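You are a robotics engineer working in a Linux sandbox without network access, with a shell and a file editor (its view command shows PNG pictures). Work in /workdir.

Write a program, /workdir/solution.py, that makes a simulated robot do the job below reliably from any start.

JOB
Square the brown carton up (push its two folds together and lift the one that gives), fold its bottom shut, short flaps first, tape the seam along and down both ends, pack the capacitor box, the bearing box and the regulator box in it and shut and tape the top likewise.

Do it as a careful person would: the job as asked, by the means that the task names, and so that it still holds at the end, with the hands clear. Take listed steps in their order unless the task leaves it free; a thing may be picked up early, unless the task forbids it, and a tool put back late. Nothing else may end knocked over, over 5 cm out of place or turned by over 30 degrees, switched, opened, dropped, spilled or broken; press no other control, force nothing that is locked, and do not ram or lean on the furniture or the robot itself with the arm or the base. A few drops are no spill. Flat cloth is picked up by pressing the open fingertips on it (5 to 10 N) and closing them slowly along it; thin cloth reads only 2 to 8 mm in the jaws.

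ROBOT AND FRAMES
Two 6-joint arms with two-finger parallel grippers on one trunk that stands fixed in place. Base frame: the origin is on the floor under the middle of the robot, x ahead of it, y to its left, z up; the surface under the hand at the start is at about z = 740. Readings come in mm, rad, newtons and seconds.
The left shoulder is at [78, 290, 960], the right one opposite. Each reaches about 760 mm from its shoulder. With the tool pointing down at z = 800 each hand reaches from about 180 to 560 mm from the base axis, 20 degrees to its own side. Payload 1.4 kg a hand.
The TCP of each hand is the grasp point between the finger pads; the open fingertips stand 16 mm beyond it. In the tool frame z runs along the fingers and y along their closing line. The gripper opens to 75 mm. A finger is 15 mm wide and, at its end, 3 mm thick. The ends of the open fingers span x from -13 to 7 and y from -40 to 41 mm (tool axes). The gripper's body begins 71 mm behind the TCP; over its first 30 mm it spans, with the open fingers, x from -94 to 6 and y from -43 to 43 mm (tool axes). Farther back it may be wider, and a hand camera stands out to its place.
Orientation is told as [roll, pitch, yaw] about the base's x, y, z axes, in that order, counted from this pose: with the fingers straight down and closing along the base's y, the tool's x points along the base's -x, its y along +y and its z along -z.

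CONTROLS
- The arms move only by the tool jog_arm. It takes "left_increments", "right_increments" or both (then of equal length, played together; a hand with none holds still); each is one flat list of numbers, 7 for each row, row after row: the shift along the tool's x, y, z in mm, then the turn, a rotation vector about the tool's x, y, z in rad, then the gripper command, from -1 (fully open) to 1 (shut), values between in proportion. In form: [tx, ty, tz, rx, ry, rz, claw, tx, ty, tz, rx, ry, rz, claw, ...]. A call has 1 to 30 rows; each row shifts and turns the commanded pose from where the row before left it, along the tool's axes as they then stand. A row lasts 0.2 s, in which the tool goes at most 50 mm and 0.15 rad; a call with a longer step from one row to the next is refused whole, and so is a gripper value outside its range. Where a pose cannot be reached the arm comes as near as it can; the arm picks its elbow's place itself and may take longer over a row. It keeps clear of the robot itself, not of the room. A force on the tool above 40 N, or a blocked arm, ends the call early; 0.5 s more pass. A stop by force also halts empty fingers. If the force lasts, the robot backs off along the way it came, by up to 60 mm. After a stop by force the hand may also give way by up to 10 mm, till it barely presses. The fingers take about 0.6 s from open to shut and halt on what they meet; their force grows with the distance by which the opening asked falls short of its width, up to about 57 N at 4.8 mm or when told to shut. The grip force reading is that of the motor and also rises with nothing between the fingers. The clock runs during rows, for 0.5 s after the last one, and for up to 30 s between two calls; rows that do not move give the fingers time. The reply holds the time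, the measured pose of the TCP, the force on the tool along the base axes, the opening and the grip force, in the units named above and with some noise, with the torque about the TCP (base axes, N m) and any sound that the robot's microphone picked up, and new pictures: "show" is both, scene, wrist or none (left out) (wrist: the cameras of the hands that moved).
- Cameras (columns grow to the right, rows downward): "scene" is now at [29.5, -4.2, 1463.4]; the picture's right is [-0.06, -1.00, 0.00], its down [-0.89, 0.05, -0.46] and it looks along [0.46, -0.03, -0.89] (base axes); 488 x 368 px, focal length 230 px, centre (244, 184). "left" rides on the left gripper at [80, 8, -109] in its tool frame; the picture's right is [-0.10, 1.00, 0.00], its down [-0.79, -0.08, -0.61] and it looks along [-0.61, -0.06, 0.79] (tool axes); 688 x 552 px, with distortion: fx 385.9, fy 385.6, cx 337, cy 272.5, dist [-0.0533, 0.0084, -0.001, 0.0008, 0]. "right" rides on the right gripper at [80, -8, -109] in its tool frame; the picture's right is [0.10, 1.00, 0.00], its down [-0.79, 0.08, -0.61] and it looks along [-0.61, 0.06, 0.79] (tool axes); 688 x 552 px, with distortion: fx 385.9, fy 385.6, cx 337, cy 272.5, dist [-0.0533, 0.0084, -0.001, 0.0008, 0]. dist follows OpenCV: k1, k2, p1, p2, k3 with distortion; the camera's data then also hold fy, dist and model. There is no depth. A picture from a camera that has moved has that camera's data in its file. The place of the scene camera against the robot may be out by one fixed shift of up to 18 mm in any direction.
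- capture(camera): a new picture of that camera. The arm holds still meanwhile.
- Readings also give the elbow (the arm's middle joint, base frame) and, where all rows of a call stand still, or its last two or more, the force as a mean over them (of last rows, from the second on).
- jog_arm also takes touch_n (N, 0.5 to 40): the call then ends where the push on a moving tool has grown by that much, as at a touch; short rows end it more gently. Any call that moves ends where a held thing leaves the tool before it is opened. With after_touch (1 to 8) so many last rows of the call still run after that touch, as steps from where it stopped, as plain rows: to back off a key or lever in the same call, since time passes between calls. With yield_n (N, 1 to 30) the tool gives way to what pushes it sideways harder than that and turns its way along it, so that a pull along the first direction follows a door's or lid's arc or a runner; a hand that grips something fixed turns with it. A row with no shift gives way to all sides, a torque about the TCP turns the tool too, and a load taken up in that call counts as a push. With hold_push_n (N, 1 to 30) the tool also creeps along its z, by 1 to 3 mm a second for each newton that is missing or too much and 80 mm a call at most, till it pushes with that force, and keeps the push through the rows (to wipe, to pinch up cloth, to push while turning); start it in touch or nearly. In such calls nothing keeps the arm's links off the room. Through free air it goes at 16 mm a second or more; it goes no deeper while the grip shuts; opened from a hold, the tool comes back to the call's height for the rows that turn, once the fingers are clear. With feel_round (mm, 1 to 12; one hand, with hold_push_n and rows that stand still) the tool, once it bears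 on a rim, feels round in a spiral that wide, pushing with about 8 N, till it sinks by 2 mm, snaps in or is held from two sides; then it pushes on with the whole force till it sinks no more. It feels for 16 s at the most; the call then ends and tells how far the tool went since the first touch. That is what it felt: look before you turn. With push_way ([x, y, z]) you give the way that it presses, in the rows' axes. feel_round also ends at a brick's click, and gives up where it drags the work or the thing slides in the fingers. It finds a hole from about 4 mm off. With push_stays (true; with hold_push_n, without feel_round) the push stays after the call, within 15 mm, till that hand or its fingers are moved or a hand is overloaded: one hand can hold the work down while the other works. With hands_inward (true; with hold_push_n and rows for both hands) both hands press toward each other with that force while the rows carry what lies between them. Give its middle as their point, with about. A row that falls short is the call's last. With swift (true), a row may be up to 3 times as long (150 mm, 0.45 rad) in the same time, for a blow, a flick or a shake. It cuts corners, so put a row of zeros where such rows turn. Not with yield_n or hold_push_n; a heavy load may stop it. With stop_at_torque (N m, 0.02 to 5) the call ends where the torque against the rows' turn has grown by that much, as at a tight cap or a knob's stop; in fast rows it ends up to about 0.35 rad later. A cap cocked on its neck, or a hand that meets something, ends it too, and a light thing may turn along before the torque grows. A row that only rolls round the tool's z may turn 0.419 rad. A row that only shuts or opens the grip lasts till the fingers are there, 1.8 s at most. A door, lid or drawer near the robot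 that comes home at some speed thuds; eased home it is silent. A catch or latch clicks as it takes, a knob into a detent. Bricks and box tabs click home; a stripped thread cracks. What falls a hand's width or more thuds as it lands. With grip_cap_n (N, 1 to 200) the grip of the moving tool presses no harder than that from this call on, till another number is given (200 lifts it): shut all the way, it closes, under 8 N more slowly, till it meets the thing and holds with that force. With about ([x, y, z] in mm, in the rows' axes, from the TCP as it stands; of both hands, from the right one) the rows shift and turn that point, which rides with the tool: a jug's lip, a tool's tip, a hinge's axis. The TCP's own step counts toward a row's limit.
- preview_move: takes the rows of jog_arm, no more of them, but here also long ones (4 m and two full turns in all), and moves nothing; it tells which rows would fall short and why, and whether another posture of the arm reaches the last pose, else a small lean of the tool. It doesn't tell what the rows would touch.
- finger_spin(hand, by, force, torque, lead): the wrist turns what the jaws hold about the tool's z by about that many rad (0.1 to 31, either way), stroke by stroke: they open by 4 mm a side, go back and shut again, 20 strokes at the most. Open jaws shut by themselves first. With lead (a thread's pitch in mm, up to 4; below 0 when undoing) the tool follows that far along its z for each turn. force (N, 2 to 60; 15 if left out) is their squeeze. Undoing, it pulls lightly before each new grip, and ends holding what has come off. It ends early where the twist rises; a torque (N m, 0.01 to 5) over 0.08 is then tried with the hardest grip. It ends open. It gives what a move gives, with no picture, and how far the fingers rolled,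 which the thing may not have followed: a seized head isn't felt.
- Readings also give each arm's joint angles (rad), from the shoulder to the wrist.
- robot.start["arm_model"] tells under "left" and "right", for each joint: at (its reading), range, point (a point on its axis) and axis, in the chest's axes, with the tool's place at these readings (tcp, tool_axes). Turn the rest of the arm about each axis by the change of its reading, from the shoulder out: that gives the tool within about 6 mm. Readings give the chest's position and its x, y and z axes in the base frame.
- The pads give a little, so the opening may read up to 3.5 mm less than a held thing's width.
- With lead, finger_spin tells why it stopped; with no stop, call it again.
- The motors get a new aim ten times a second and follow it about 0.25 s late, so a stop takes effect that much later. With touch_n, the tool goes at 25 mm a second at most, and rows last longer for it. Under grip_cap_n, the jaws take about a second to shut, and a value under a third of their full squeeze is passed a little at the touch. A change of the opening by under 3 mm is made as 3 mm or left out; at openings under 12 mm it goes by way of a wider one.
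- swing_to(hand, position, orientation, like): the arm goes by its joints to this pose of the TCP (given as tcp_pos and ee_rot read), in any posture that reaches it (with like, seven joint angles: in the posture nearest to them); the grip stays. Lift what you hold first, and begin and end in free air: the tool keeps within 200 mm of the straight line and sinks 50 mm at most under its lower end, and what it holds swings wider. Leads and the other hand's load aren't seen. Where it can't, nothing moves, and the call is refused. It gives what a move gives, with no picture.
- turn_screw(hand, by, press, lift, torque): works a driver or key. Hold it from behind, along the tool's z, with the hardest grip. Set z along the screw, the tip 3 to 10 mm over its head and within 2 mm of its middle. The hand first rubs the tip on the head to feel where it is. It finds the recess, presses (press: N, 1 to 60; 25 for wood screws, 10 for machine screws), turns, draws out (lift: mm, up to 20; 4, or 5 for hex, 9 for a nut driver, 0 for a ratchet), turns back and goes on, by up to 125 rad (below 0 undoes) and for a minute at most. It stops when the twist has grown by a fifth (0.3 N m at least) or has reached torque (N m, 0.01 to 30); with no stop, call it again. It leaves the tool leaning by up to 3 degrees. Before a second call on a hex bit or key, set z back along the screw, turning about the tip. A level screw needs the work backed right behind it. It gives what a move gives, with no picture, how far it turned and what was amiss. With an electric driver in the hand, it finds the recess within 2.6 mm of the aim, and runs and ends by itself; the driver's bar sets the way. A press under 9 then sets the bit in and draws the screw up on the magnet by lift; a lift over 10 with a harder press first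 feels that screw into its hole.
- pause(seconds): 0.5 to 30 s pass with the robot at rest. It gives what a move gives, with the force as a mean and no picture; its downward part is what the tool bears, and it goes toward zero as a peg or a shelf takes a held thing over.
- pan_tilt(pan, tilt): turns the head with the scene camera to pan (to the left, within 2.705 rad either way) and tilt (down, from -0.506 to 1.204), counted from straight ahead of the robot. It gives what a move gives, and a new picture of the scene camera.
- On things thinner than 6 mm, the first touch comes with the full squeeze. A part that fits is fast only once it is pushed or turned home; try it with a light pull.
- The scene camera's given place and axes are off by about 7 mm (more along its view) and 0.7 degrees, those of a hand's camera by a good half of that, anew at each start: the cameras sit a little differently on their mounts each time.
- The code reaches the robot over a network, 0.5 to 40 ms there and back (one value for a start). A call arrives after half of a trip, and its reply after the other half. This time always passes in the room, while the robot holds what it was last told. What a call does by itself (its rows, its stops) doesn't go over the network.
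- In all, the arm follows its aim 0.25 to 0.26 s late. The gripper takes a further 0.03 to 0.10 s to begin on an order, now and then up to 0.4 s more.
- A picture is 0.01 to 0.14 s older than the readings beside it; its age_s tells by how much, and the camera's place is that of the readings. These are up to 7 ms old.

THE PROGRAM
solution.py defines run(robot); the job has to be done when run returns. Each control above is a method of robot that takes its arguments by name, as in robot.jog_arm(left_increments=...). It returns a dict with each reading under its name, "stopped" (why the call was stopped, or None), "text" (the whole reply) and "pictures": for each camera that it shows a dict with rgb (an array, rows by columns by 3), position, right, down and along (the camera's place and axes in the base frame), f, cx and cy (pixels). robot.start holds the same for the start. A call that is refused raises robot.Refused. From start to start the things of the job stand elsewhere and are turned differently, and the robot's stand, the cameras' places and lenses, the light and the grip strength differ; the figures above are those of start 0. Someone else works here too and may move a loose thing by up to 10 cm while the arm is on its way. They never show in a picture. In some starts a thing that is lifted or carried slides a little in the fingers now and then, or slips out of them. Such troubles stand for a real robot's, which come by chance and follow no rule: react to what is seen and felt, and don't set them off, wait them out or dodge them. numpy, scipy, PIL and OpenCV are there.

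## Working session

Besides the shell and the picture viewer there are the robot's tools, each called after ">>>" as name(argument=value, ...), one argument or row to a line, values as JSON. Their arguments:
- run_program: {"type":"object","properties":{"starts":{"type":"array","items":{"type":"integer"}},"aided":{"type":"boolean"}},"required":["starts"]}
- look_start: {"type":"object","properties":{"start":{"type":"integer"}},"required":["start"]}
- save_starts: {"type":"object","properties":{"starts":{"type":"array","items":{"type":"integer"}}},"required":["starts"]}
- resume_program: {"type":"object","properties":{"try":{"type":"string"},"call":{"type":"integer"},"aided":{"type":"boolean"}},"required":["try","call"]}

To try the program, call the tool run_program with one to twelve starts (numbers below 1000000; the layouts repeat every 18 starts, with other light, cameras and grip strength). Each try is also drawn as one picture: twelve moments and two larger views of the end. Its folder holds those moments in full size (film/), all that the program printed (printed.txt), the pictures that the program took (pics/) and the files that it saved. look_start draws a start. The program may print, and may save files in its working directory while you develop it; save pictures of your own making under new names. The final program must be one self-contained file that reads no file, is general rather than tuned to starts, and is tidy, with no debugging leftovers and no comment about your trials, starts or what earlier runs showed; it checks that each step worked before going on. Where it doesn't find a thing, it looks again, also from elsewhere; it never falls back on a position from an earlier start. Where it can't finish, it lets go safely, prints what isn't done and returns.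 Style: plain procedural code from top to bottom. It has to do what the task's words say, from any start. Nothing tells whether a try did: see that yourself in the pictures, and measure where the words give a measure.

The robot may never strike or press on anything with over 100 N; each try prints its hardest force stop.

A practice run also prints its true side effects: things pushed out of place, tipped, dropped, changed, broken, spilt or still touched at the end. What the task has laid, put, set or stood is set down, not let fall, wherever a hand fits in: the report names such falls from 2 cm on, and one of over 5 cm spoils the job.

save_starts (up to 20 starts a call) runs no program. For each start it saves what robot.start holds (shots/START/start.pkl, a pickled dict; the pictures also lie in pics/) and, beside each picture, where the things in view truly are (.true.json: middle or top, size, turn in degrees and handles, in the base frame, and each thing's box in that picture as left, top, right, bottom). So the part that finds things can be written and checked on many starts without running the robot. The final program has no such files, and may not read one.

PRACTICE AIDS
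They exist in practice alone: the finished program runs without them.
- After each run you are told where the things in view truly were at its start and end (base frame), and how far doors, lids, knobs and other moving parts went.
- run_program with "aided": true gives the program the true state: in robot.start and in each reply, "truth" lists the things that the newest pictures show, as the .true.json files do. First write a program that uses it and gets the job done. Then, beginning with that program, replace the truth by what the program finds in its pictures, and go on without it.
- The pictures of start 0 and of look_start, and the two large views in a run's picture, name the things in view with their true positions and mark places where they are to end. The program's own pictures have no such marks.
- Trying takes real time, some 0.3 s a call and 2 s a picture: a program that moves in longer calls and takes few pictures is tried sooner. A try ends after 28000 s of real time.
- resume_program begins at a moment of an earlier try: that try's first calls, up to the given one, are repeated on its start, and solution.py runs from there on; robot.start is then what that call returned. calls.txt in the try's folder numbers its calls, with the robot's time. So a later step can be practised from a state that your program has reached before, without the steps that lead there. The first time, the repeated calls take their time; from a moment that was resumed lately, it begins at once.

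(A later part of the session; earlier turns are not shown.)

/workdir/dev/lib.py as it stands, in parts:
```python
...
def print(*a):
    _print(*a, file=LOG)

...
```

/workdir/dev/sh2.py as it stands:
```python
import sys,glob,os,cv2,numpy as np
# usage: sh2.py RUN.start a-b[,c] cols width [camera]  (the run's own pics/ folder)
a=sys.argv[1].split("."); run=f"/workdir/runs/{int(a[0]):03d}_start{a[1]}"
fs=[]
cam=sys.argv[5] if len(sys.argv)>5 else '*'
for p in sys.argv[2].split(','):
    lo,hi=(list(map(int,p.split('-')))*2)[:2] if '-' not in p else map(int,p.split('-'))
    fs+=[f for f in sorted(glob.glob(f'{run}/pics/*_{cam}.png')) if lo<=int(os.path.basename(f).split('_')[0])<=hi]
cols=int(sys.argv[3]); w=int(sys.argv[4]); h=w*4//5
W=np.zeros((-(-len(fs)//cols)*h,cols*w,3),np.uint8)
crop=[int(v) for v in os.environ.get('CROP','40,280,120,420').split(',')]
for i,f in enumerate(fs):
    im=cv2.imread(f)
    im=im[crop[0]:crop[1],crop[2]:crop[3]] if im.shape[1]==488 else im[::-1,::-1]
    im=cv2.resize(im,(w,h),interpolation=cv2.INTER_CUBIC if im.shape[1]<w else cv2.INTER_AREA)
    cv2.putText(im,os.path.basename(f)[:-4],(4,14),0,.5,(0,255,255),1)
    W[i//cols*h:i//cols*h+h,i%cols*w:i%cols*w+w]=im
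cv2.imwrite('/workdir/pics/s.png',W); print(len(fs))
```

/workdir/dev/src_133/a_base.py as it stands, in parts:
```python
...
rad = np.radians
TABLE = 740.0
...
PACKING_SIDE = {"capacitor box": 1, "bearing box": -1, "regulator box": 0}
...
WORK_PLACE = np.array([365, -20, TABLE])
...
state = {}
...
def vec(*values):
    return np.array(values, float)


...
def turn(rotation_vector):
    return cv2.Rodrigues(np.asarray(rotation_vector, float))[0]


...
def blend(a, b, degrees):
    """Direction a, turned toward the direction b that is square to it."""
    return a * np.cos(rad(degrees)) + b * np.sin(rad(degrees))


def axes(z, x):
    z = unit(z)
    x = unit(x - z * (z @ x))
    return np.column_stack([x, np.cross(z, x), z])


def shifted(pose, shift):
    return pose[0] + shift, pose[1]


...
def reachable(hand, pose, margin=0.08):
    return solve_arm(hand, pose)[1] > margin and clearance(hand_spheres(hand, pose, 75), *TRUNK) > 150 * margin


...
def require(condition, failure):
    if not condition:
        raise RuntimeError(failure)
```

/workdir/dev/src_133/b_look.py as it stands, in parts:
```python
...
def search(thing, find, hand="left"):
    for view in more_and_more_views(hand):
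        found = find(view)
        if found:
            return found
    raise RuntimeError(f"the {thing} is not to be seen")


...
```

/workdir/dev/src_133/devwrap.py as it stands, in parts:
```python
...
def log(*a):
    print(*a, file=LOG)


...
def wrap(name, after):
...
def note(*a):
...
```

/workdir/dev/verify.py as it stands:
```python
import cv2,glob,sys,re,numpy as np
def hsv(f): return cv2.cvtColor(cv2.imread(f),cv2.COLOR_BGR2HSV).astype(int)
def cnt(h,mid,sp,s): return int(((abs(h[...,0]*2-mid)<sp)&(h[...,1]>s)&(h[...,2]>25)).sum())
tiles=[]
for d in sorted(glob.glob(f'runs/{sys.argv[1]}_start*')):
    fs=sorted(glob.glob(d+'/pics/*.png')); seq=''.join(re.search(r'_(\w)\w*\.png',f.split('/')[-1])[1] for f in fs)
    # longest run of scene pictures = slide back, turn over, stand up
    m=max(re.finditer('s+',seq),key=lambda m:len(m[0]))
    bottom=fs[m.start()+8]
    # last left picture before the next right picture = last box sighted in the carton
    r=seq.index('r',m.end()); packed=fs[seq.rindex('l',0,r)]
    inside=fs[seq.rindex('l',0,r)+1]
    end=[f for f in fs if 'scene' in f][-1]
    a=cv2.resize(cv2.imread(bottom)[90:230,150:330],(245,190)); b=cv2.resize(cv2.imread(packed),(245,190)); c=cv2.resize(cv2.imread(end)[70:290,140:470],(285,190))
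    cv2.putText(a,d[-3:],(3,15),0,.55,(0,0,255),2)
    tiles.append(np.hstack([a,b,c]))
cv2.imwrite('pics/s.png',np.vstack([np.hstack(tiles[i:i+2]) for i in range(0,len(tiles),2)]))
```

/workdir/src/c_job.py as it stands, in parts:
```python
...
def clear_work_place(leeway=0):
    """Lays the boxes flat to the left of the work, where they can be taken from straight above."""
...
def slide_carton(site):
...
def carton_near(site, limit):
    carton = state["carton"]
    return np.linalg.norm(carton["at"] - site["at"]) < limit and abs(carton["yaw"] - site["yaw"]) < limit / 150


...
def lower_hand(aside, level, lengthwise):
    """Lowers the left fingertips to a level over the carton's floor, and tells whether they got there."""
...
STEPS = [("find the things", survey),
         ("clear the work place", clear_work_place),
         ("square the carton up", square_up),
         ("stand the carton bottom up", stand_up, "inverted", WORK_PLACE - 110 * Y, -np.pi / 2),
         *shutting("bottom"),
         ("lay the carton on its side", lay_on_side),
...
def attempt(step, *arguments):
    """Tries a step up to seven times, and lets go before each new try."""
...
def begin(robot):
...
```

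```bash
cd /workdir; python3 - <<'E'
import glob,re,numpy as np
for key in ('pack the capacitor','pack the bearing','pack the regulator','fold the short flaps of the top'):
    P=[]
    for f in sorted(glob.glob('runs/1[0-3]*/log.txt')):
        for l in open(f):
            if '== '+key in l:
                m=re.search(r'\[\s*(\S+)\s+(\S+)\s+(\S+)\] yaw (\S+)',l)
                if m: P.append([float(x) for x in m.groups()])
    P=np.array(P); d=np.hypot(P[:,0]-365,P[:,1]+20)
    print(key,len(P),'mean',P.mean(0).round(),'x pct',np.percentile(P[:,0],[0,5,95,100]).round(),'d',np.percentile(d,[50,90,97,100]).round(),'yaw',np.percentile(P[:,3],[0,5,95,100]).round())
E
cat src/dry.py | head -40
```

```text
pack the capacitor 57 mean [360. -17. 792. -86.] x pct [351. 354. 370. 372.] d [ 8. 15. 17. 18.] yaw [-92. -91. -80. -79.]
pack the bearing 54 mean [360. -17. 792. -86.] x pct [351. 354. 370. 372.] d [ 8. 16. 19. 20.] yaw [-92. -92. -80. -79.]
pack the regulator 54 mean [359. -17. 792. -86.] x pct [347. 349. 369. 375.] d [12. 18. 22. 38.] yaw [-96. -94. -81. -80.]
fold the short flaps of the top 54 mean [363. -14. 792. -87.] x pct [336. 344. 380. 383.] d [15. 27. 33. 50.] yaw [-98. -96. -81. -78.]
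"""kinematic dry run of solution.py: reach margins, gaps between arms, to the pole, table, leaflet and the carton"""
import os,pickle,sys,json,numpy as np
os.makedirs('/tmp/dry',exist_ok=True); os.chdir('/tmp/dry')
exec(compile(open('/workdir/solution.py').read(),'/workdir/solution.py','exec'))
DEV['dry']=True
def look(*a): return {'place':vec(30,0,1463)}
def calibrate_head_camera(v): pass
def find_table(v): state['table']=np.float32([[(260,-700)],[(710,-700)],[(710,340)],[(260,340)]])
def carton_in(v,*s,**k): return dict(skew=np.pi/2)
def look_at_carton(*s):
    c=state['carton']
    if 'at' not in c: c.update(true_state(DEV['all']))
    fr=sys._getframe(1); L=fr.f_locals
    if fr.f_code.co_name=='square_up' and 'along' in L: c['skew']=rad(62)
    if fr.f_code.co_name=='stand_up' and 'along' in L: c.update(stance=L['stance'],at=L['goal'],yaw=L['yaw'])
    if fr.f_code.co_name=='slide_carton' and 'at' in L: c.update(L['site'])

def confirm_carton(): pass
def find_clutter(v): pass
def edge_offset(*a): return 0*Z
def box_in(v,n,*a): return state['boxes'].get(n)
def locate_boxes():
    if 'boxes' not in state: state['boxes']={n:(vec(*DEV['all'][n]['centre'][:2],TABLE),rad(DEV['all'][n]['yaw']),BOXES[n]) for n in BOXES}
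def locate_gun(): state.setdefault('gun',(vec(450,-600,769),turn(rad(8)*Z)))
def gun_offset(): return 0*Z
_shift=shift_gun
def shift_gun(p,y): _shift(p,y); state['gun']=p,turn(y*Z)
def displacement(*a): return 0*Z,np.eye(3),1
def tape_shown(): return 1
def shade_around(v,m,r): return r>30
def feel_far_wall(): return 0
def sight_roller(): pass
def sight_packed(n): return {k:vec((0,20,0),(0,-20,0)) for k in n}
K=os.environ.get('START','17'); start=pickle.load(open(f'/workdir/shots/{K}/start.pkl','rb')); start['truth']=json.load(open(f'/workdir/shots/{K}/pics/000_scene.true.json'))['things']
DEV['all']['red tape gun']={'centre':[450,-600,769],'yaw':8}
worst={}; clock={}
def low(k,v,info=''):
    w=worst.setdefault(DEV['step']+'/'+state.get('carton',{}).get('stance','')[:3],{})
    if v<w.get(k,(1e9,))[0]: w[k]=(v,DEV['n']+1,info)
def require(c,m): pass
```

```bash
cd /workdir/src; sed -n 34,44p a_base.py; ./sub a_base.py <<'E'
TURNING_SITE = {
===>
PACKING_SITE = {"at": WORK_PLACE, "yaw": rad(-86)}
TURNING_SITE = {
E
./sub c_job.py <<'E'
    clear_work_place(10)
    carton, side = state["carton"], PACKING_SIDE[name]
===>
    clear_work_place(10)
    if not carton_near(PACKING_SITE, 45):
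        slide_carton(PACKING_SITE)
    carton, side = state["carton"], PACKING_SIDE[name]
=====
    require(any(lower_hand(beside + shift, 6, lengthwise) for shift in (-5, -12, 2, -19, 9)),
===>
    require(abs(beside) < 45 and any(lower_hand(beside + shift, 6, lengthwise) for shift in (-5, -12, 2, -19, 9)),
E
cat > ../dev/offpack.py <<'E'
OFF=iter([(-55,20,8),(60,-50,-10),(10,75,5)])
def displace():
    x,y,a=next(OFF); attempt(slide_carton,{'at':WORK_PLACE+(x,y,0),'yaw':rad(-86+a)})
i=[s[0] for s in STEPS].index('pack the capacitor box')
STEPS[i:i+3]=[('pack the capacitor box',displace),('pack 1',*STEPS[i][1:]),('pack d',displace),STEPS[i+1],('pack d',displace),STEPS[i+2]]
wrap('push_to_wall',lambda r,*a: log('   beside',round(a[1])))
wrap('slide_carton',lambda r,*a: note('slid'))
E
cd ..; for f in runs/1[23]*/log.txt; do grep -H "== pack the capacitor" $f | cut -c1-110; done | tail -12
cat > /tmp/k.py <<'E'
import pickle,numpy as np
exec(open('/workdir/src/a_base.py').read()+open('/workdir/src/b_look.py').read()+open('/workdir/src/c_job.py').read())
class R: start=pickle.load(open('/workdir/shots/17/start.pkl','rb'))
begin(R)
L=axes(blend(-Z,X,-40),X)
for x in (280,330,400,450,500):
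    print(x,[sum(reachable('left',(p:=(vec(x,y,TABLE)+turn(a*Z)@vec(20,0,11),turn(a*Z)@L)),.12) and reachable('left',shifted(p,50*Z),.12) for a in rad(np.arange(0,360,15))) for y in (282,340,412)])
E
python3 /tmp/k.py
```

```text
STOCK_EDGE = 262.0
HOLD_BACK, PUSH_RADIUS, PINCH_DEPTH = 45.0, 62.0, 19.0
WORK_PLACE = np.array([365, -20, TABLE])
TURNING_SITE = {"at": np.array([435, -70, TABLE]), "yaw": rad(-90)}
FAR_CREASE_SITE = {"at": np.array([420, -190, TABLE]), "yaw": rad(-83)}
TAPE_SITE = {"at": np.array([404, -260, TABLE]), "yaw": rad(-55)}
PACK_YAW = rad(-72)

GUN_HALF, GUN_WEIGHT = 29.0, 5.5
GUN_REST = np.array([385, -540, TABLE + GUN_HALF]), rad(30)
GUN_ROLLING_SITE = np.array([405, -538, TABLE + GUN_HALF]), rad(-44)
runs/124_start137/log.txt:  347 == pack the capacitor box t=538 real=543 | w=87  [354.  -8. 792.] yaw -89
runs/124_start138/log.txt:  350 == pack the capacitor box t=525 real=516 | w=87  [361. -15. 792.] yaw -90
runs/124_start139/log.txt:  273 == pack the capacitor box t=426 real=439 | w=88  [361. -24. 792.] yaw -87
runs/124_start140/log.txt:  309 == pack the capacitor box t=488 real=476 | w=87 bl=94 [363. -22. 792.] yaw -85
runs/124_start141/log.txt:  300 == pack the capacitor box t=457 real=466 | w=87  [364. -14. 792.] yaw -90
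runs/124_start142/log.txt:  269 == pack the capacitor box t=423 real=432 | w=87  [363. -18. 792.] yaw -82
runs/124_start143/log.txt:  265 == pack the capacitor box t=420 real=425 | w=87 bl=95 [356. -10. 792.] yaw -83
runs/126_start146/log.txt:  270 == pack the capacitor box t=431 real=586 | w=87  [356. -21. 792.] yaw -83
runs/126_start149/log.txt:  336 == pack the capacitor box t=502 real=712 | w=88 bl=94 [363. -27. 792.] yaw -84
runs/128_start136/log.txt:  316 == pack the capacitor box t=488 real=34 | w=87  [359. -20. 792.] yaw -82
runs/129_start139/log.txt:  289 == pack the capacitor box t=452 real=31 | w=88  [361. -25. 792.] yaw -90
runs/130_start142/log.txt:  285 == pack the capacitor box t=449 real=35 | w=87  [363. -12. 792.] yaw -89
280 [np.int64(4), np.int64(5), np.int64(6)]
330 [np.int64(7), np.int64(8), np.int64(9)]
400 [np.int64(12), np.int64(12), np.int64(12)]
450 [np.int64(12), np.int64(12), np.int64(13)]
500 [np.int64(13), np.int64(12), np.int64(13)]
```

```bash
cd /workdir/src; EXTRA=../dev/offpack.py NODRY=1 ./mk 19
```

```text
(no output)
```

>>> run_program(
  starts=[139,142,143,146],
  aided=true,
)

```text
start 139: the program ran to its end; ended at 637 s after 440 calls; force stops 0; side effects: none; picture: runs/135_start139/film.png
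truly, at the start (base frame, mm): brown carton middle [468.0, -87.0, 742.0], turned -102.0 degrees; capacitor box middle [257.0, 167.0, 758.0], turned -68.0 degrees; brown carton inside top [425.0, -78.0, 818.0], turned -102.0 degrees; bearing box middle [605.0, 115.0, 754.0], turned -73.0 degrees; regulator box middle [409.0, 190.0, 762.0], turned 120.0 degrees; brown carton left bottom flap middle [392.0, -35.0, 748.0], turned to 0.0 degrees (shut 90.0, open 0.0); brown carton front bottom flap middle [381.0, -69.0, 742.0], turned to 0.0 degrees (shut 90.0, open 0.0); brown carton back bottom flap middle [350.0, -215.0, 751.0], turned to 0.0 degrees (shut 90.0, open 0.0); brown carton left wall middle [475.0, -53.0, 748.0], turned to 2.0 degrees (shut 90.0, open 0.0); brown carton back wall middle [437.0, -234.0, 751.0], turned to 178.0 degrees (shut 90.0, open 0.0); brown carton left top flap middle [559.0, -70.0, 748.0], turned to 0.0 degrees (shut 90.0, open 0.0); brown carton front top flap middle [555.0, -106.0, 742.0], turned to 0.0 degrees (shut 90.0, open 0.0); brown carton back top flap middle [524.0, -252.0, 751.0], turned to 0.0 degrees (shut 90.0, open 0.0)
truly, at the end (base frame, mm): brown carton middle [454.0, -6.0, 792.0], turned -88.0 degrees; capacitor box middle [434.0, -14.0, 764.0], turned -88.0 degrees; brown carton inside top [377.0, -9.0, 748.0], turned -88.0 degrees; bearing box middle [326.0, -16.0, 758.0], turned -85.0 degrees; regulator box middle [384.0, -20.0, 768.0], turned 92.0 degrees; red tape gun middle [388.0, -537.0, 769.0], turned 31.0 degrees; brown carton left top flap middle [373.0, 99.0, 877.0], turned to 0.0 degrees (shut 90.0, open 0.0); brown carton left wall middle [373.0, 99.0, 792.0], turned to 87.4 degrees (shut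 90.0, open 0.0); brown carton left bottom flap middle [376.0, 61.0, 749.0], turned to 95.2 degrees (shut 90.0, open 0.0); brown carton back top flap middle [301.0, -19.0, 881.0], turned to 0.5 degrees (shut 90.0, open 0.0); brown carton front top flap middle [453.0, -6.0, 881.0], turned to 0.5 degrees (shut 90.0, open 0.0); brown carton right top flap middle [381.0, -124.0, 877.0], turned to -0.2 degrees (shut 90.0, open 0.0)
truly, parts that move: brown carton left bottom flap turns from 90 (shut) to 0 (open) degrees: 0 at the start, 0 to 172 on the way, 95.2 at the end; brown carton front bottom flap turns from 90 (shut) to 0 (open) degrees: 0 at the start, -5.8 to 90.5 on the way, 90.3 at the end; brown carton back bottom flap turns from 90 (shut) to 0 (open) degrees: 0 at the start, -5.8 to 90.4 on the way, 90.2 at the end; brown carton left wall turns from 90 (shut) to 0 (open) degrees: 2 at the start, 2 to 135 on the way, 87.4 at the end; brown carton back wall turns from 90 (shut) to 0 (open) degrees: 178 at the start, 45 to 178 on the way, 92.6 at the end; brown carton left top flap turns from 90 (shut) to 0 (open) degrees: 0 at the start, 0 to 0 on the way, 0 at the end; brown carton front top flap turns from 90 (shut) to 0 (open) degrees: 0 at the start, -5.5 to 4.1 on the way, 0.5 at the end; brown carton back top flap turns from 90 (shut) to 0 (open) degrees: 0 at the start, 0 to 3 on the way, 0.5 at the end

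start 142: the program ran to its end; ended at 640 s after 441 calls; force stops 0; side effects: none; picture: runs/135_start142/film.png
truly, at the start (base frame, mm): brown carton middle [375.0, -67.0, 742.0], turned -87.0 degrees; capacitor box middle [365.0, 196.0, 758.0], turned -130.0 degrees; brown carton inside top [330.0, -69.0, 818.0], turned -87.0 degrees; bearing box middle [471.0, 190.0, 754.0], turned 100.0 degrees; regulator box middle [423.0, 92.0, 762.0], turned 172.0 degrees; brown carton front bottom flap middle [286.0, -72.0, 742.0], turned to 0.0 degrees (shut 90.0, open 0.0); brown carton left bottom flap middle [288.0, -36.0, 748.0], turned to 0.0 degrees (shut 90.0, open 0.0); brown carton left wall middle [373.0, -32.0, 748.0], turned to 2.0 degrees (shut 90.0, open 0.0); brown carton back bottom flap middle [293.0, -221.0, 751.0], turned to 0.0 degrees (shut 90.0, open 0.0); brown carton back wall middle [382.0, -217.0, 751.0], turned to 178.0 degrees (shut 90.0, open 0.0); brown carton left top flap middle [458.0, -28.0, 748.0], turned to 0.0 degrees (shut 90.0, open 0.0); brown carton front top flap middle [463.0, -63.0, 742.0], turned to 0.0 degrees (shut 90.0, open 0.0); brown carton back top flap middle [471.0, -213.0, 751.0], turned to 0.0 degrees (shut 90.0, open 0.0); red tape gun middle [374.0, -470.0, 769.0], turned 10.0 degrees; carton leaflet middle [748.0, -53.0, 873.0], turned -87.0 degrees
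truly, at the end (base frame, mm): brown carton middle [434.0, 8.0, 792.0], turned -85.0 degrees; capacitor box middle [415.0, -5.0, 764.0], turned 95.0 degrees; brown carton inside top [357.0, 1.0, 748.0], turned -85.0 degrees; bearing box middle [306.0, -17.0, 758.0], turned 94.0 degrees; regulator box middle [357.0, -9.0, 768.0], turned 92.0 degrees; red tape gun middle [376.0, -546.0, 769.0], turned 32.0 degrees; brown carton left top flap middle [347.0, 110.0, 877.0], turned to -1.2 degrees (shut 90.0, open 0.0); brown carton left wall middle [347.0, 109.0, 792.0], turned to 87.4 degrees (shut 90.0, open 0.0); brown carton left bottom flap middle [352.0, 71.0, 746.0], turned to 89.9 degrees (shut 90.0, open 0.0); brown carton front top flap middle [433.0, 8.0, 881.0], turned to 1.3 degrees (shut 90.0, open 0.0); brown carton back top flap middle [282.0, -13.0, 881.0], turned to 0.8 degrees (shut 90.0, open 0.0)
truly, parts that move: brown carton front bottom flap turns from 90 (shut) to 0 (open) degrees: 0 at the start, -7.3 to 90.4 on the way, 90.2 at the end; brown carton left bottom flap turns from 90 (shut) to 0 (open) degrees: 0 at the start, 0 to 171.7 on the way, 89.9 at the end; brown carton left wall turns from 90 (shut) to 0 (open) degrees: 2 at the start, 2 to 135 on the way, 87.4 at the end; brown carton back bottom flap turns from 90 (shut) to 0 (open) degrees: 0 at the start, -5.7 to 90.3 on the way, 90.2 at the end; brown carton back wall turns from 90 (shut) to 0 (open) degrees: 178 at the start, 45 to 178 on the way, 92.6 at the end; brown carton left top flap turns from 90 (shut) to 0 (open) degrees: 0 at the start, -4.3 to 5.4 on the way, -1.2 at the end; brown carton front top flap turns from 90 (shut) to 0 (open) degrees: 0 at the start, -3 to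 5.5 on the way, 1.3 at the end; brown carton back top flap turns from 90 (shut) to 0 (open) degrees: 0 at the start, -2.3 to 1.1 on the way, 0.8 at the end

start 143: the program ran to its end; ended at 651 s after 441 calls; force stops 0; side effects: none; picture: runs/135_start143/film.png
truly, at the start (base frame, mm): brown carton middle [290.0, -25.0, 742.0], turned -90.0 degrees; capacitor box middle [392.0, 158.0, 758.0], turned -68.0 degrees; brown carton inside top [245.0, -25.0, 818.0], turned -90.0 degrees; bearing box middle [414.0, 297.0, 754.0], turned 44.0 degrees; regulator box middle [501.0, 176.0, 762.0], turned 169.0 degrees; brown carton left wall middle [290.0, 10.0, 748.0], turned to 2.0 degrees (shut 90.0, open 0.0); brown carton left bottom flap middle [205.0, 10.0, 748.0], turned to 0.0 degrees (shut 90.0, open 0.0); brown carton front bottom flap middle [201.0, -25.0, 742.0], turned to 0.0 degrees (shut 90.0, open 0.0); brown carton back wall middle [290.0, -175.0, 751.0], turned to 178.0 degrees (shut 90.0, open 0.0); brown carton back bottom flap middle [201.0, -175.0, 751.0], turned to 0.0 degrees (shut 90.0, open 0.0); brown carton left top flap middle [375.0, 10.0, 748.0], turned to 0.0 degrees (shut 90.0, open 0.0); brown carton front top flap middle [379.0, -25.0, 742.0], turned to 0.0 degrees (shut 90.0, open 0.0); brown carton back top flap middle [379.0, -175.0, 751.0], turned to 0.0 degrees (shut 90.0, open 0.0); carton leaflet middle [669.0, -100.0, 873.0], turned -90.0 degrees
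truly, at the end (base frame, mm): brown carton middle [446.0, -2.0, 792.0], turned -87.0 degrees; capacitor box middle [427.0, -6.0, 764.0], turned -87.0 degrees; brown carton inside top [369.0, -7.0, 748.0], turned -87.0 degrees; bearing box middle [315.0, -5.0, 758.0], turned -85.0 degrees; regulator box middle [370.0, -9.0, 766.0], turned 96.0 degrees; red tape gun middle [384.0, -549.0, 769.0], turned 28.0 degrees; brown carton left top flap middle [363.0, 103.0, 877.0], turned to -1.5 degrees (shut 90.0, open 0.0); brown carton left wall middle [363.0, 102.0, 792.0], turned to 87.4 degrees (shut 90.0, open 0.0); brown carton left bottom flap middle [367.0, 64.0, 748.0], turned to 93.7 degrees (shut 90.0, open 0.0); brown carton back top flap middle [294.0, -17.0, 881.0], turned to 0.7 degrees (shut 90.0, open 0.0); brown carton front top flap middle [446.0, -2.0, 881.0], turned to -0.5 degrees (shut 90.0, open 0.0)
truly, parts that move: brown carton left wall turns from 90 (shut) to 0 (open) degrees: 2 at the start, 2 to 135 on the way, 87.4 at the end; brown carton left bottom flap turns from 90 (shut) to 0 (open) degrees: 0 at the start, -0.2 to 172 on the way, 93.7 at the end; brown carton front bottom flap turns from 90 (shut) to 0 (open) degrees: 0 at the start, -4.3 to 90.5 on the way, 90.3 at the end; brown carton back wall turns from 90 (shut) to 0 (open) degrees: 178 at the start, 45 to 178 on the way, 92.6 at the end; brown carton back bottom flap turns from 90 (shut) to 0 (open) degrees: 0 at the start, -5.6 to 90.4 on the way, 90.2 at the end; brown carton left top flap turns from 90 (shut) to 0 (open) degrees: 0 at the start, -1.8 to 2.5 on the way, -1.5 at the end; brown carton front top flap turns from 90 (shut) to 0 (open) degrees: 0 at the start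, -6 to 5.5 on the way, -0.5 at the end; brown carton back top flap turns from 90 (shut) to 0 (open) degrees: 0 at the start, -0.1 to 5.3 on the way, 0.7 at the end

start 146: the program ran to its end; ended at 743 s after 514 calls; force stops 0; side effects: none; picture: runs/135_start146/film.png
truly, at the start (base frame, mm): brown carton middle [472.0, -201.0, 742.0], turned -88.0 degrees; capacitor box middle [511.0, -22.0, 758.0], turned 82.0 degrees; brown carton inside top [428.0, -202.0, 818.0], turned -88.0 degrees; bearing box middle [266.0, 55.0, 754.0], turned 83.0 degrees; regulator box middle [365.0, -45.0, 762.0], turned -175.0 degrees; brown carton back bottom flap middle [388.0, -353.0, 751.0], turned to 0.0 degrees (shut 90.0, open 0.0); brown carton front bottom flap middle [384.0, -203.0, 742.0], turned to 0.0 degrees (shut 90.0, open 0.0); brown carton left bottom flap middle [386.0, -168.0, 748.0], turned to 0.0 degrees (shut 90.0, open 0.0); brown carton back wall middle [476.0, -351.0, 751.0], turned to 178.0 degrees (shut 90.0, open 0.0); brown carton left wall middle [471.0, -166.0, 748.0], turned to 2.0 degrees (shut 90.0, open 0.0); brown carton back top flap middle [565.0, -348.0, 751.0], turned to 0.0 degrees (shut 90.0, open 0.0); brown carton front top flap middle [561.0, -198.0, 742.0], turned to 0.0 degrees (shut 90.0, open 0.0); brown carton left top flap middle [556.0, -163.0, 748.0], turned to 0.0 degrees (shut 90.0, open 0.0); red tape gun middle [414.0, -621.0, 769.0], turned 24.0 degrees; carton leaflet middle [745.0, -143.0, 873.0], turned -100.0 degrees
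truly, at the end (base frame, mm): brown carton middle [442.0, -7.0, 792.0], turned -87.0 degrees; capacitor box middle [419.0, -8.0, 763.0], turned -87.0 degrees; brown carton inside top [365.0, -12.0, 748.0], turned -87.0 degrees; bearing box middle [315.0, -27.0, 758.0], turned 95.0 degrees; regulator box middle [362.0, -17.0, 768.0], turned 93.0 degrees; red tape gun middle [380.0, -541.0, 769.0], turned 33.0 degrees; brown carton left top flap middle [358.0, 98.0, 877.0], turned to -1.5 degrees (shut 90.0, open 0.0); brown carton left wall middle [359.0, 97.0, 792.0], turned to 87.4 degrees (shut 90.0, open 0.0); brown carton left bottom flap middle [362.0, 59.0, 746.0], turned to 89.9 degrees (shut 90.0, open 0.0); brown carton back top flap middle [289.0, -23.0, 881.0], turned to 0.8 degrees (shut 90.0, open 0.0); brown carton front top flap middle [441.0, -7.0, 881.0], turned to 0.8 degrees (shut 90.0, open 0.0)
truly, parts that move: brown carton back bottom flap turns from 90 (shut) to 0 (open) degrees: 0 at the start, -5 to 90.3 on the way, 90.2 at the end; brown carton front bottom flap turns from 90 (shut) to 0 (open) degrees: 0 at the start, -8.2 to 90.3 on the way, 90.2 at the end; brown carton left bottom flap turns from 90 (shut) to 0 (open) degrees: 0 at the start, 0 to 172 on the way, 89.9 at the end; brown carton back wall turns from 90 (shut) to 0 (open) degrees: 178 at the start, 45 to 178 on the way, 92.6 at the end; brown carton left wall turns from 90 (shut) to 0 (open) degrees: 2 at the start, 2 to 135 on the way, 87.4 at the end; brown carton back top flap turns from 90 (shut) to 0 (open) degrees: 0 at the start, -1 to 2.1 on the way, 0.8 at the end; brown carton front top flap turns from 90 (shut) to 0 (open) degrees: 0 at the start, -5.2 to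 6 on the way, 0.8 at the end; brown carton left top flap turns from 90 (shut) to 0 (open) degrees: 0 at the start, -1.5 to 3.7 on the way, -1.5 at the end
```

```bash
cd /workdir; for f in runs/135_*/log.txt; do echo $f; awk '/== pack the cap/{p=1} p' $f | grep "slid\|!!\|##\|beside\|failed\|== fold\|Error" | cut -c1-190; done
```

```text
runs/135_start139/log.txt
  289 slid | w=87 bl=95 [322.   2. 792.] yaw -81
  300 slid | w=87 bl=95 [369. -16. 792.] yaw -88
  328 slid | w=87  [431. -64. 792.] yaw -99 cap [  7. -28. -18.] -2/3
  339 slid | w=87 bl=95 [375. -20. 792.] yaw -88 cap [  7. -28. -18.] -2/3
   beside -14
  387 slid | w=87 bl=95 [382.  51. 792.] yaw -84 cap [  4. -28. -52.] -1/3 bea [  4. -34.  12.] -0/0
  398 slid | w=87 bl=95 [373. -13. 792.] yaw -88 cap [  4. -28. -52.] -1/3 bea [  4. -34.  12.] -0/0
   beside 22
  440 == fold the short flaps of the top t=637 real=560 | w=87 bl=95 [377. -13. 792.] yaw -88 cap [  4. -28. -57.] -0/3 reg [  8. -24.  -7.] -0/3 bea [  2. -34.  51.] 3/0
runs/135_start142/log.txt
  295 slid | w=87  [312.  -3. 792.] yaw -80
  306 slid | w=87  [353. -22. 792.] yaw -88
  334 slid | w=87  [422. -67. 792.] yaw -98 cap [ 12. -28. -21.] -5/3
  345 slid | w=87  [368. -23. 792.] yaw -87 cap [ 11. -28. -22.] -5/3
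   beside -14
  391 slid | w=87  [369.  49. 792.] yaw -82 cap [  8. -28. -52.] -1/3 bea [ 12. -32.  14.] -3/4
  402 slid | w=87  [361. -17. 792.] yaw -87 cap [  8. -28. -53.] -0/3 bea [ 12. -32.  14.] -3/4
   beside 20
  441 == fold the short flaps of the top t=640 real=567 | w=87  [357.  -2. 792.] yaw -85 cap [  8. -28. -57.] -0/3 reg [  7. -24.   1.] -3/3 bea [ 10. -35.  53.] -1/0
runs/135_start143/log.txt
  293 slid | w=87 bl=95 [313.   1. 793.] yaw -80
  304 slid | w=87 bl=94 [361. -16. 792.] yaw -89
  332 slid | w=87  [420. -63. 792.] yaw -98 cap [  3. -28. -23.] -0/3
  343 slid | w=87 bl=94 [363. -19. 792.] yaw -88 cap [  2. -28. -23.] 0/3
   beside -13
  391 slid | w=87 bl=94 [373.  53. 792.] yaw -83 cap [ -2. -28. -51.] 2/3 bea [ -7. -34.  18.] 1/0
  402 slid | w=87 bl=94 [365. -14. 792.] yaw -87 cap [ -2. -28. -51.] 2/3 bea [ -8. -34.  18.] 1/0
  ## 413 ['the left forearm leant on something, up to 10 N']
   beside 15
  441 == fold the short flaps of the top t=651 real=573 | w=87 bl=94 [369. -10. 792.] yaw -87 cap [ -0. -28. -58.] -0/3 reg [ -1. -26.  -1.] 3/0 bea [ -8. -34.  54.] 2/0
runs/135_start146/log.txt
  302 slid | w=87  [316.   2. 792.] yaw -80
  313 slid | w=87  [360. -19. 792.] yaw -88
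  340 slid | w=87  [424. -70. 792.] yaw -98 cap [ -3. -28. -18.] -1/3
  351 slid | w=87  [370. -21. 792.] yaw -87 cap [ -3. -28. -18.] -1/3
   beside -14
  396 slid | w=87  [376.  51. 792.] yaw -83 cap [ -5. -28. -47.] -1/3 bea [  9. -34.  17.] -1/0
  407 slid | w=87  [368. -15. 792.] yaw -87 cap [ -4. -28. -47.] -1/3 bea [  9. -34.  18.] -0/0
   beside 15
  ## 433 ['stopped in row 2 (left hand): the held thing left the tool; the commanded pose is now the measured one']
  435 !! what was held slipped out of the fingers 0.0 0.0 | w=87  [368. -15. 792.] yaw -87 cap [ -4. -29. -54.] -1/3
  ## 467 ['stopped in row 2 (left hand): the held thing left the tool; the commanded pose is now the measured one']
  469 !! what was held slipped out of the fingers 0.0 74.8 | w=87  [368. -15. 792.] yaw -87 cap [ -4. -29. -54.] -1/3
  514 == fold the short flaps of the top t=743 real=613 | w=87  [365. -15. 792.] yaw -87 cap [ -4. -29. -54.] -0/3 reg [  2. -24.   4.] -0/3 bea [  9. -34.  51.] 2/0
```

```bash
cd /workdir; sed -n '/^def hold_near_flap/,/^def flap_pinch/p' src/c_job.py; sed -n '/^def offset_in/,/^def carton_offset/p' src/b_look.py; ls runs/132_start483915/pics/*.png | xargs -n1 basename | sed 's/_\(.\).*/\1/' | tr '\n' ' ' | cut -c500-1500
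```

```text
def hold_near_flap(holder):
    """Pinches the near long flap and slides the carton to the work place by it. Returns the hand's pose."""
    def hold(hinge, toward):
        return hinge - HOLD_BACK * toward + 48 * Z, axes(toward - Z, -toward)

    look_at_carton()
    carton, toward = state["carton"], SIDE[holder] * carton_axes()[0]
    pinch = hold(long_hinge(-1), toward)
    move({holder: route(holder, shifted(pinch, 70 * Z - 30 * toward)) + [shifted(pinch, 55 * Z)]}, opening=55)
    confirm_carton()
    move({holder: [pinch]}, step=28)
    take_hold(holder, "long flap", BOARD)
    carton.update(at=WORK_PLACE, yaw=-np.pi / 2)
    pinch = hold(WORK_PLACE + (rim_height() - TABLE) * Z - (WIDTH + BOARD) / 2 * X, -SIDE[holder] * Y)
    move({holder: [pinch, loaded(holder, pinch, -4 * Z)]}, step=20)
    carton.update(carton_in(look("scene")) or {})
    return pinch


def fold_short_flap(holder, pusher, tilt):
    """One hand holds the carton; the other pushes the short flap on its side as far past shut as it goes."""
    pinch = hold_near_flap(holder)
    carton, (along, across) = state["carton"], carton_axes()
    out, loose = SIDE[holder] * along, not carton["floor"] and carton["flaps"]["right"] < LOCKING_FOLD
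    hinge = long_hinge(-1) + (LENGTH + BOARD) / 2 * out + (WIDTH + BOARD) / 2 * across - BOARD * Z

    # A loose carton is pushed close to the held wall, so that the flap folds before the walls skew.
    def push(angle):
        outward = blend(out, Z, max(angle, 0))
        tip = hinge + PUSH_RADIUS * (np.cos(rad(max(angle, 0))) * Z - np.sin(rad(angle)) * out) + 4 * outward
        nearer = np.interp(angle, (25, 65, 120), (20 + (16 + state["push correction"]) * loose, 20, 8))
        facing = blend(out, -across, np.interp(angle, (25, 65), (8 * loose, 0)))
        return tip - nearer * across, axes(blend(-Z, -facing, np.interp(angle, (10, 100, 165), (45, 33, 3))), facing)

    # The long flap is held leaning outward, or it would bar the short one.
    def hold(force):
        R = turn(rad(tilt) * along)
        return loaded(holder, (pinch[0] + 48 * (R @ Z - Z), R @ pinch[1]), force)

    move({pusher: route(pusher, shifted(push(-60), 40 * out + 10 * Z)) + [push(-55)], holder: [hold(-4 * Z)]})
    hinge += carton_offset(pusher)[0]
    move({pusher: [push(-14)]}, step=12, opening=45)
    if loose:
        hinge += edge_offset(look(pusher), hinge + 45 * Z - (WIDTH / 2 + BOARD + 2) * across, -across)
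        move({pusher: [push(-13)]})
        settle(pusher, push(-13))
    reach = hinge - pose_of(holder)[0]
    angle, force, radial, stalls = -5.0, 1.5, 0.0, 0
    while angle < 175 and stalls < (1 if angle > 145 else 5):
        goal = min(angle + 14, 185)
        press = force * blend(out, Z, max(angle, 0))
        state["opening"][pusher] = np.interp(goal, (50, 85), (45, 15))
        move({pusher: [loaded(pusher, push(goal), radial * blend(Z, -out, angle) - press)],
              holder: [hold(0.8 * press * (1, 1, 0) - 4 * Z)]}, step=12)
        hinge[:2] = (pose_of(holder)[0] + reach)[:2]
        arm = pose_of(pusher)[0] - 4 * blend(out, Z, max(angle, 0)) - hinge
        reached = 90 - np.degrees(np.arctan2(arm[2], -arm @ out))
        note("F %.1f %.1f angle %.0f r %.0f" % (force, radial, reached, np.hypot(arm @ out, arm[2])))
        force = np.clip(force + 0.1 * (goal + 3 - reached), 0, 10)
        radial = np.clip(0.7 * radial + 0.15 * (PUSH_RADIUS - np.hypot(arm @ out, arm[2])), -3, 3)
        angle, stalls = max(angle, reached), (stalls + 1) * (reached < angle + 3)
    note("folded", pusher, round(angle), tilt)
    back = [push(a) for a in np.linspace(angle, min(angle, 75), 4)]
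    move({pusher: back + [shifted(push(min(angle, 60)), 30 * Z + 60 * out)], holder: [hold(-2 * Z)]}, step=25)
    move({holder: [pinch]})
    grip(holder, 45)
    move({holder: [shifted(pinch, 65 * Z)]})
    step_aside("left", "right")

    # A push that ends halfway has only skewed the loose walls, and the next one keeps closer to the held wall.
    if loose and angle < 130:
        state["push correction"] = np.clip(state["push correction"] + (6 if angle > 58 else -4), -8, 14)
    else:
        carton["flaps"][pusher] = min(max(carton["flaps"][pusher], KEPT_FOLD * angle), 90)


def fold_short_flaps():
    """Folds the right short flap till it holds the carton square, then both far enough past shut to stay level."""
    flaps = state["carton"]["flaps"]
    for tilt in (5, 5, 5, 9, 9, 9, 12):
        holder, pusher = ("left", "right") if flaps["right"] < max(LOCKING_FOLD, flaps["left"]) else ("right", "left")
        if flaps[pusher] < 83:
            fold_short_flap(holder, pusher, tilt)
            look_at_carton()
            if abs(state["carton"]["skew"] - np.pi / 2) > rad(13):
                flaps.update(left=0.0, right=10.0)
    require(min(flaps["left"], flaps["right"]) > 77, "a short flap does not stay folded")


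def flap_pinch(side, depth, radius, angle):
def offset_in(view, hand, thing, shape, limit, pivot=0 * Z):
    """The shift at the fingertips and the turn by which the camera of a hand sees a thing off its expected place.

    What the picture leaves open is put down to a turn about the pivot, which is counted from the fingertips.
    """
    shift, twist, share = displacement(view, shape, pose_of(hand)[0] + pivot)
    shift = shift + pivot - twist @ pivot
    note("offset", thing, hand, shift.round(), np.degrees(turn_between(np.eye(3), twist)).round(), share)
    least = 0.2 if hand in state["holding"] else 0.4
    require(share > least and np.linalg.norm(shift) < limit, f"the {thing} was moved")
    return shift, twist


def carton_offset(hand, pivot=0 * Z):
 404l 411l 414s 416s 420s 422r 443s 444s 446s 450s 452l 475s 476s 478s 482s 484l 505s 506s 508s 512s 514l 536s 537s 539s 543s 545l 566s 567s 569s 573s 575l 596s 597s 599s 603s 605l 626s 636s 638s 642s 644l 665s 666s 668s 672s 674l 695s 696s 698s 702s 704l 725s 726s 728s 732s 734l 755s 756s 758s 762s 764l 785s 786s 788s 792s 794l 813s 814s 816r 822s 824s 833s 835s 844s 846s 847l 856s 857l 859s 888s 909s 910s 917s 918s 920s 924s 925s 927r 934s 
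```

```bash
cd /workdir; python3 dev/sh2.py 132.483915 411-515 5 380
```

```text
20
```

View /workdir/pics/s.png

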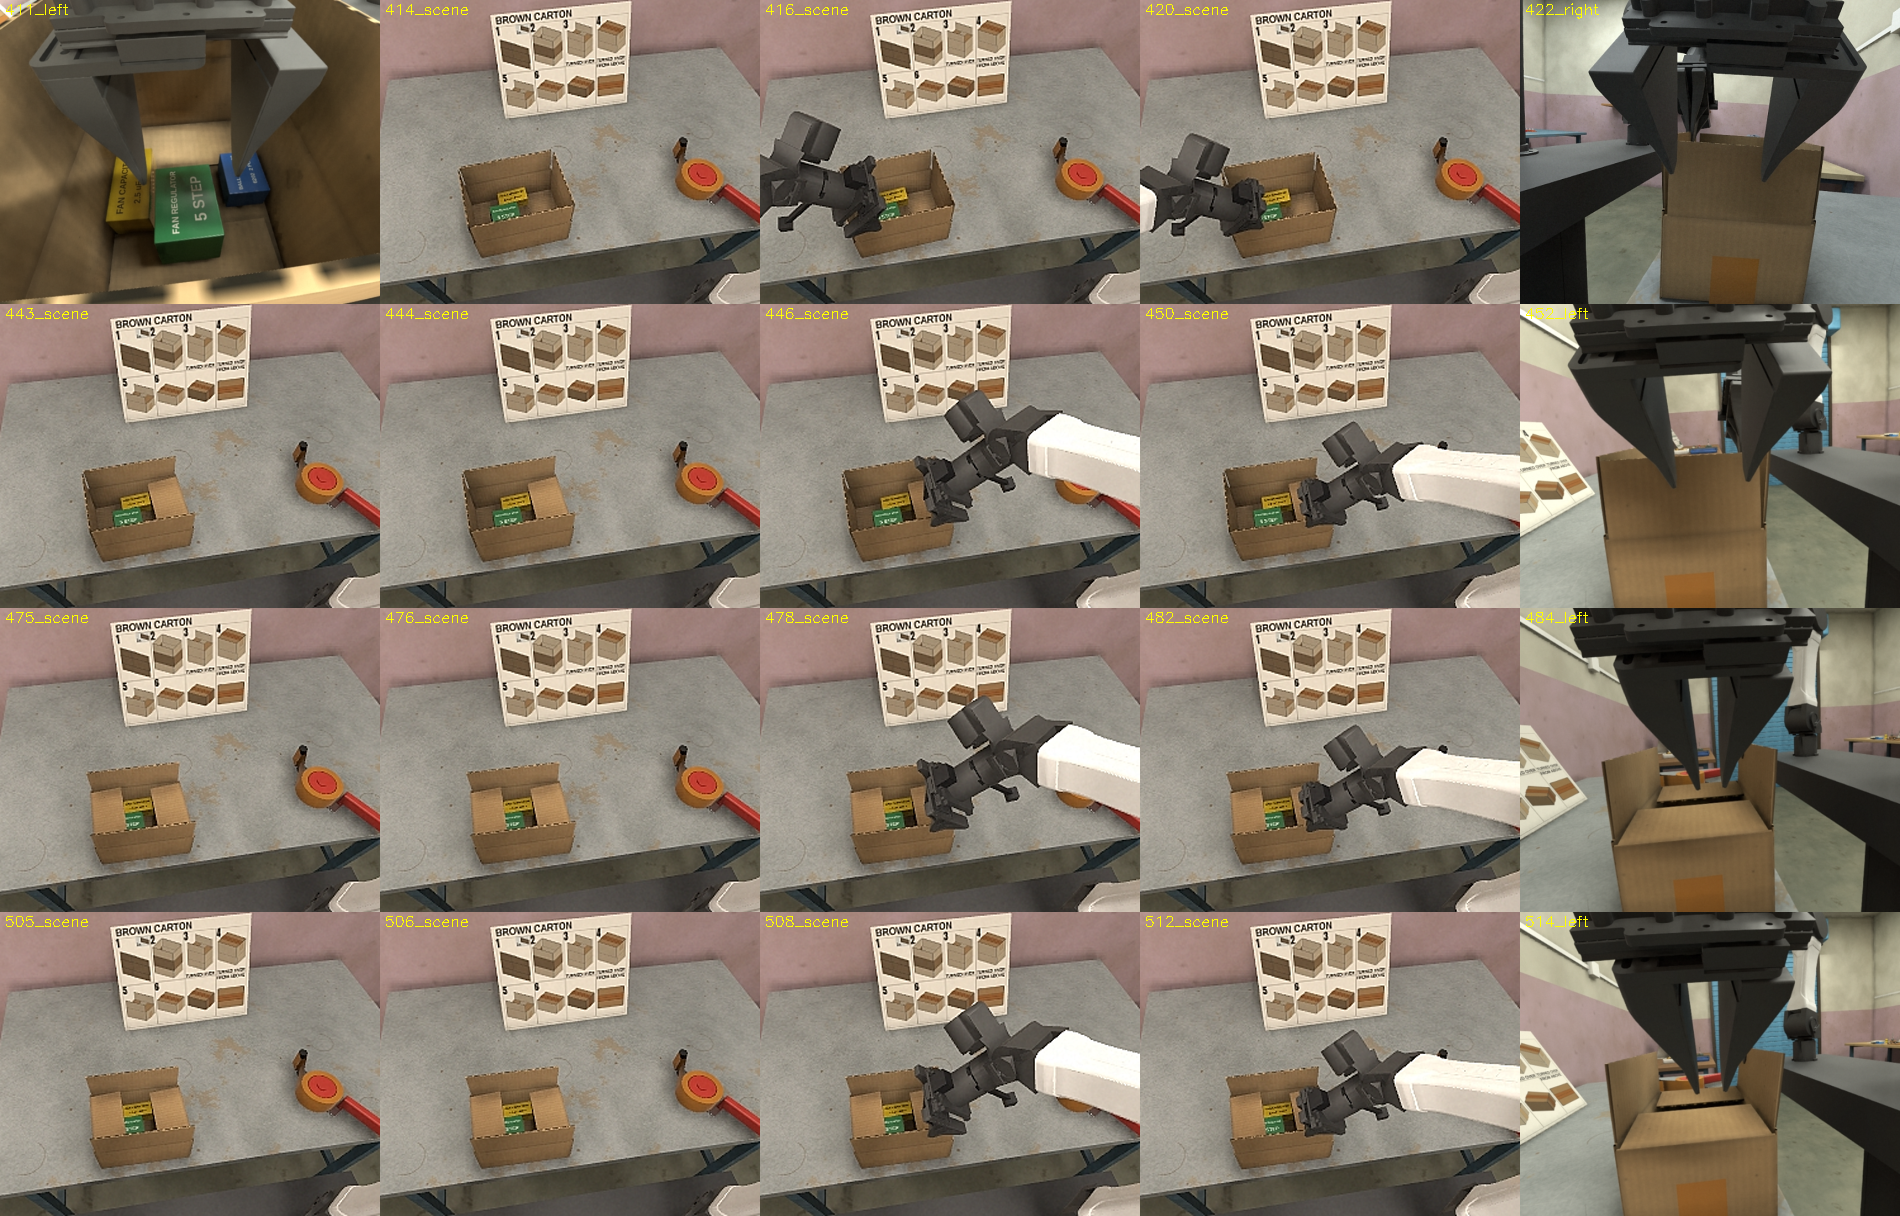

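```bash
cd /workdir; python3 - <<'E'
import glob,re,numpy as np
for f in sorted(glob.glob('runs/1[0-3]*/log.txt')):
    for l in open(f):
        if '== fold the short flaps of the top' in l:
            d={k:re.search(k+r' \[\s*(\S+)',l) for k in ('cap','bea','reg')}
            print(f[5:-8].replace('_start','.'),*[int(float(m[1])) if m else None for m in d.values()],end=' | ')
E
python3 dev/verify.py 133
```

```text
101.81 -2 5 -5 | 101.82 1 -1 8 | 101.83 2 -6 0 | 101.84 4 -2 0 | 101.85 1 0 0 | 101.86 -5 -6 -3 | 101.87 2 8 -2 | 101.88 6 2 0 | 101.89 0 -4 1 | 101.90 -4 -3 4 | 107.101 2 0 0 | 107.91 11 11 6 | 107.92 -2 11 4 | 107.93 -4 1 1 | 107.94 -1 -1 -5 | 107.95 -4 -4 5 | 107.99 0 2 1 | 114.102 5 1 7 | 114.103 -3 -5 3 | 114.105 -1 -1 4 | 114.106 7 8 7 | 114.107 -2 -1 4 | 114.108 -4 0 1 | 114.109 12 9 10 | 114.110 -1 11 4 | 114.111 1 5 0 | 114.96 6 5 6 | 118.112 -3 1 -6 | 118.113 -3 -4 0 | 118.114 -4 2 1 | 118.115 2 2 0 | 118.116 14 8 -18 | 118.117 -1 1 -2 | 118.118 2 2 9 | 118.119 0 -6 5 | 118.120 7 -1 1 | 118.121 0 -1 5 | 118.122 7 3 3 | 118.123 4 2 -4 | 123.130 -1 -3 0 | 124.117 -4 -6 -1 | 124.119 -1 -3 1 | 124.124 2 6 2 | 124.127 18 13 12 | 124.136 7 4 2 | 124.137 -2 -7 0 | 124.138 6 2 4 | 124.139 1 2 7 | 124.140 -4 2 -3 | 124.141 -1 -2 -3 | 124.142 10 10 5 | 124.143 0 -3 -1 | 126.146 -4 7 1 | 126.149 -1 2 5 | 135.139 4 2 8 | 135.142 8 10 7 | 135.143 0 -8 -1 | 135.146 -4 9 2 | 
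```

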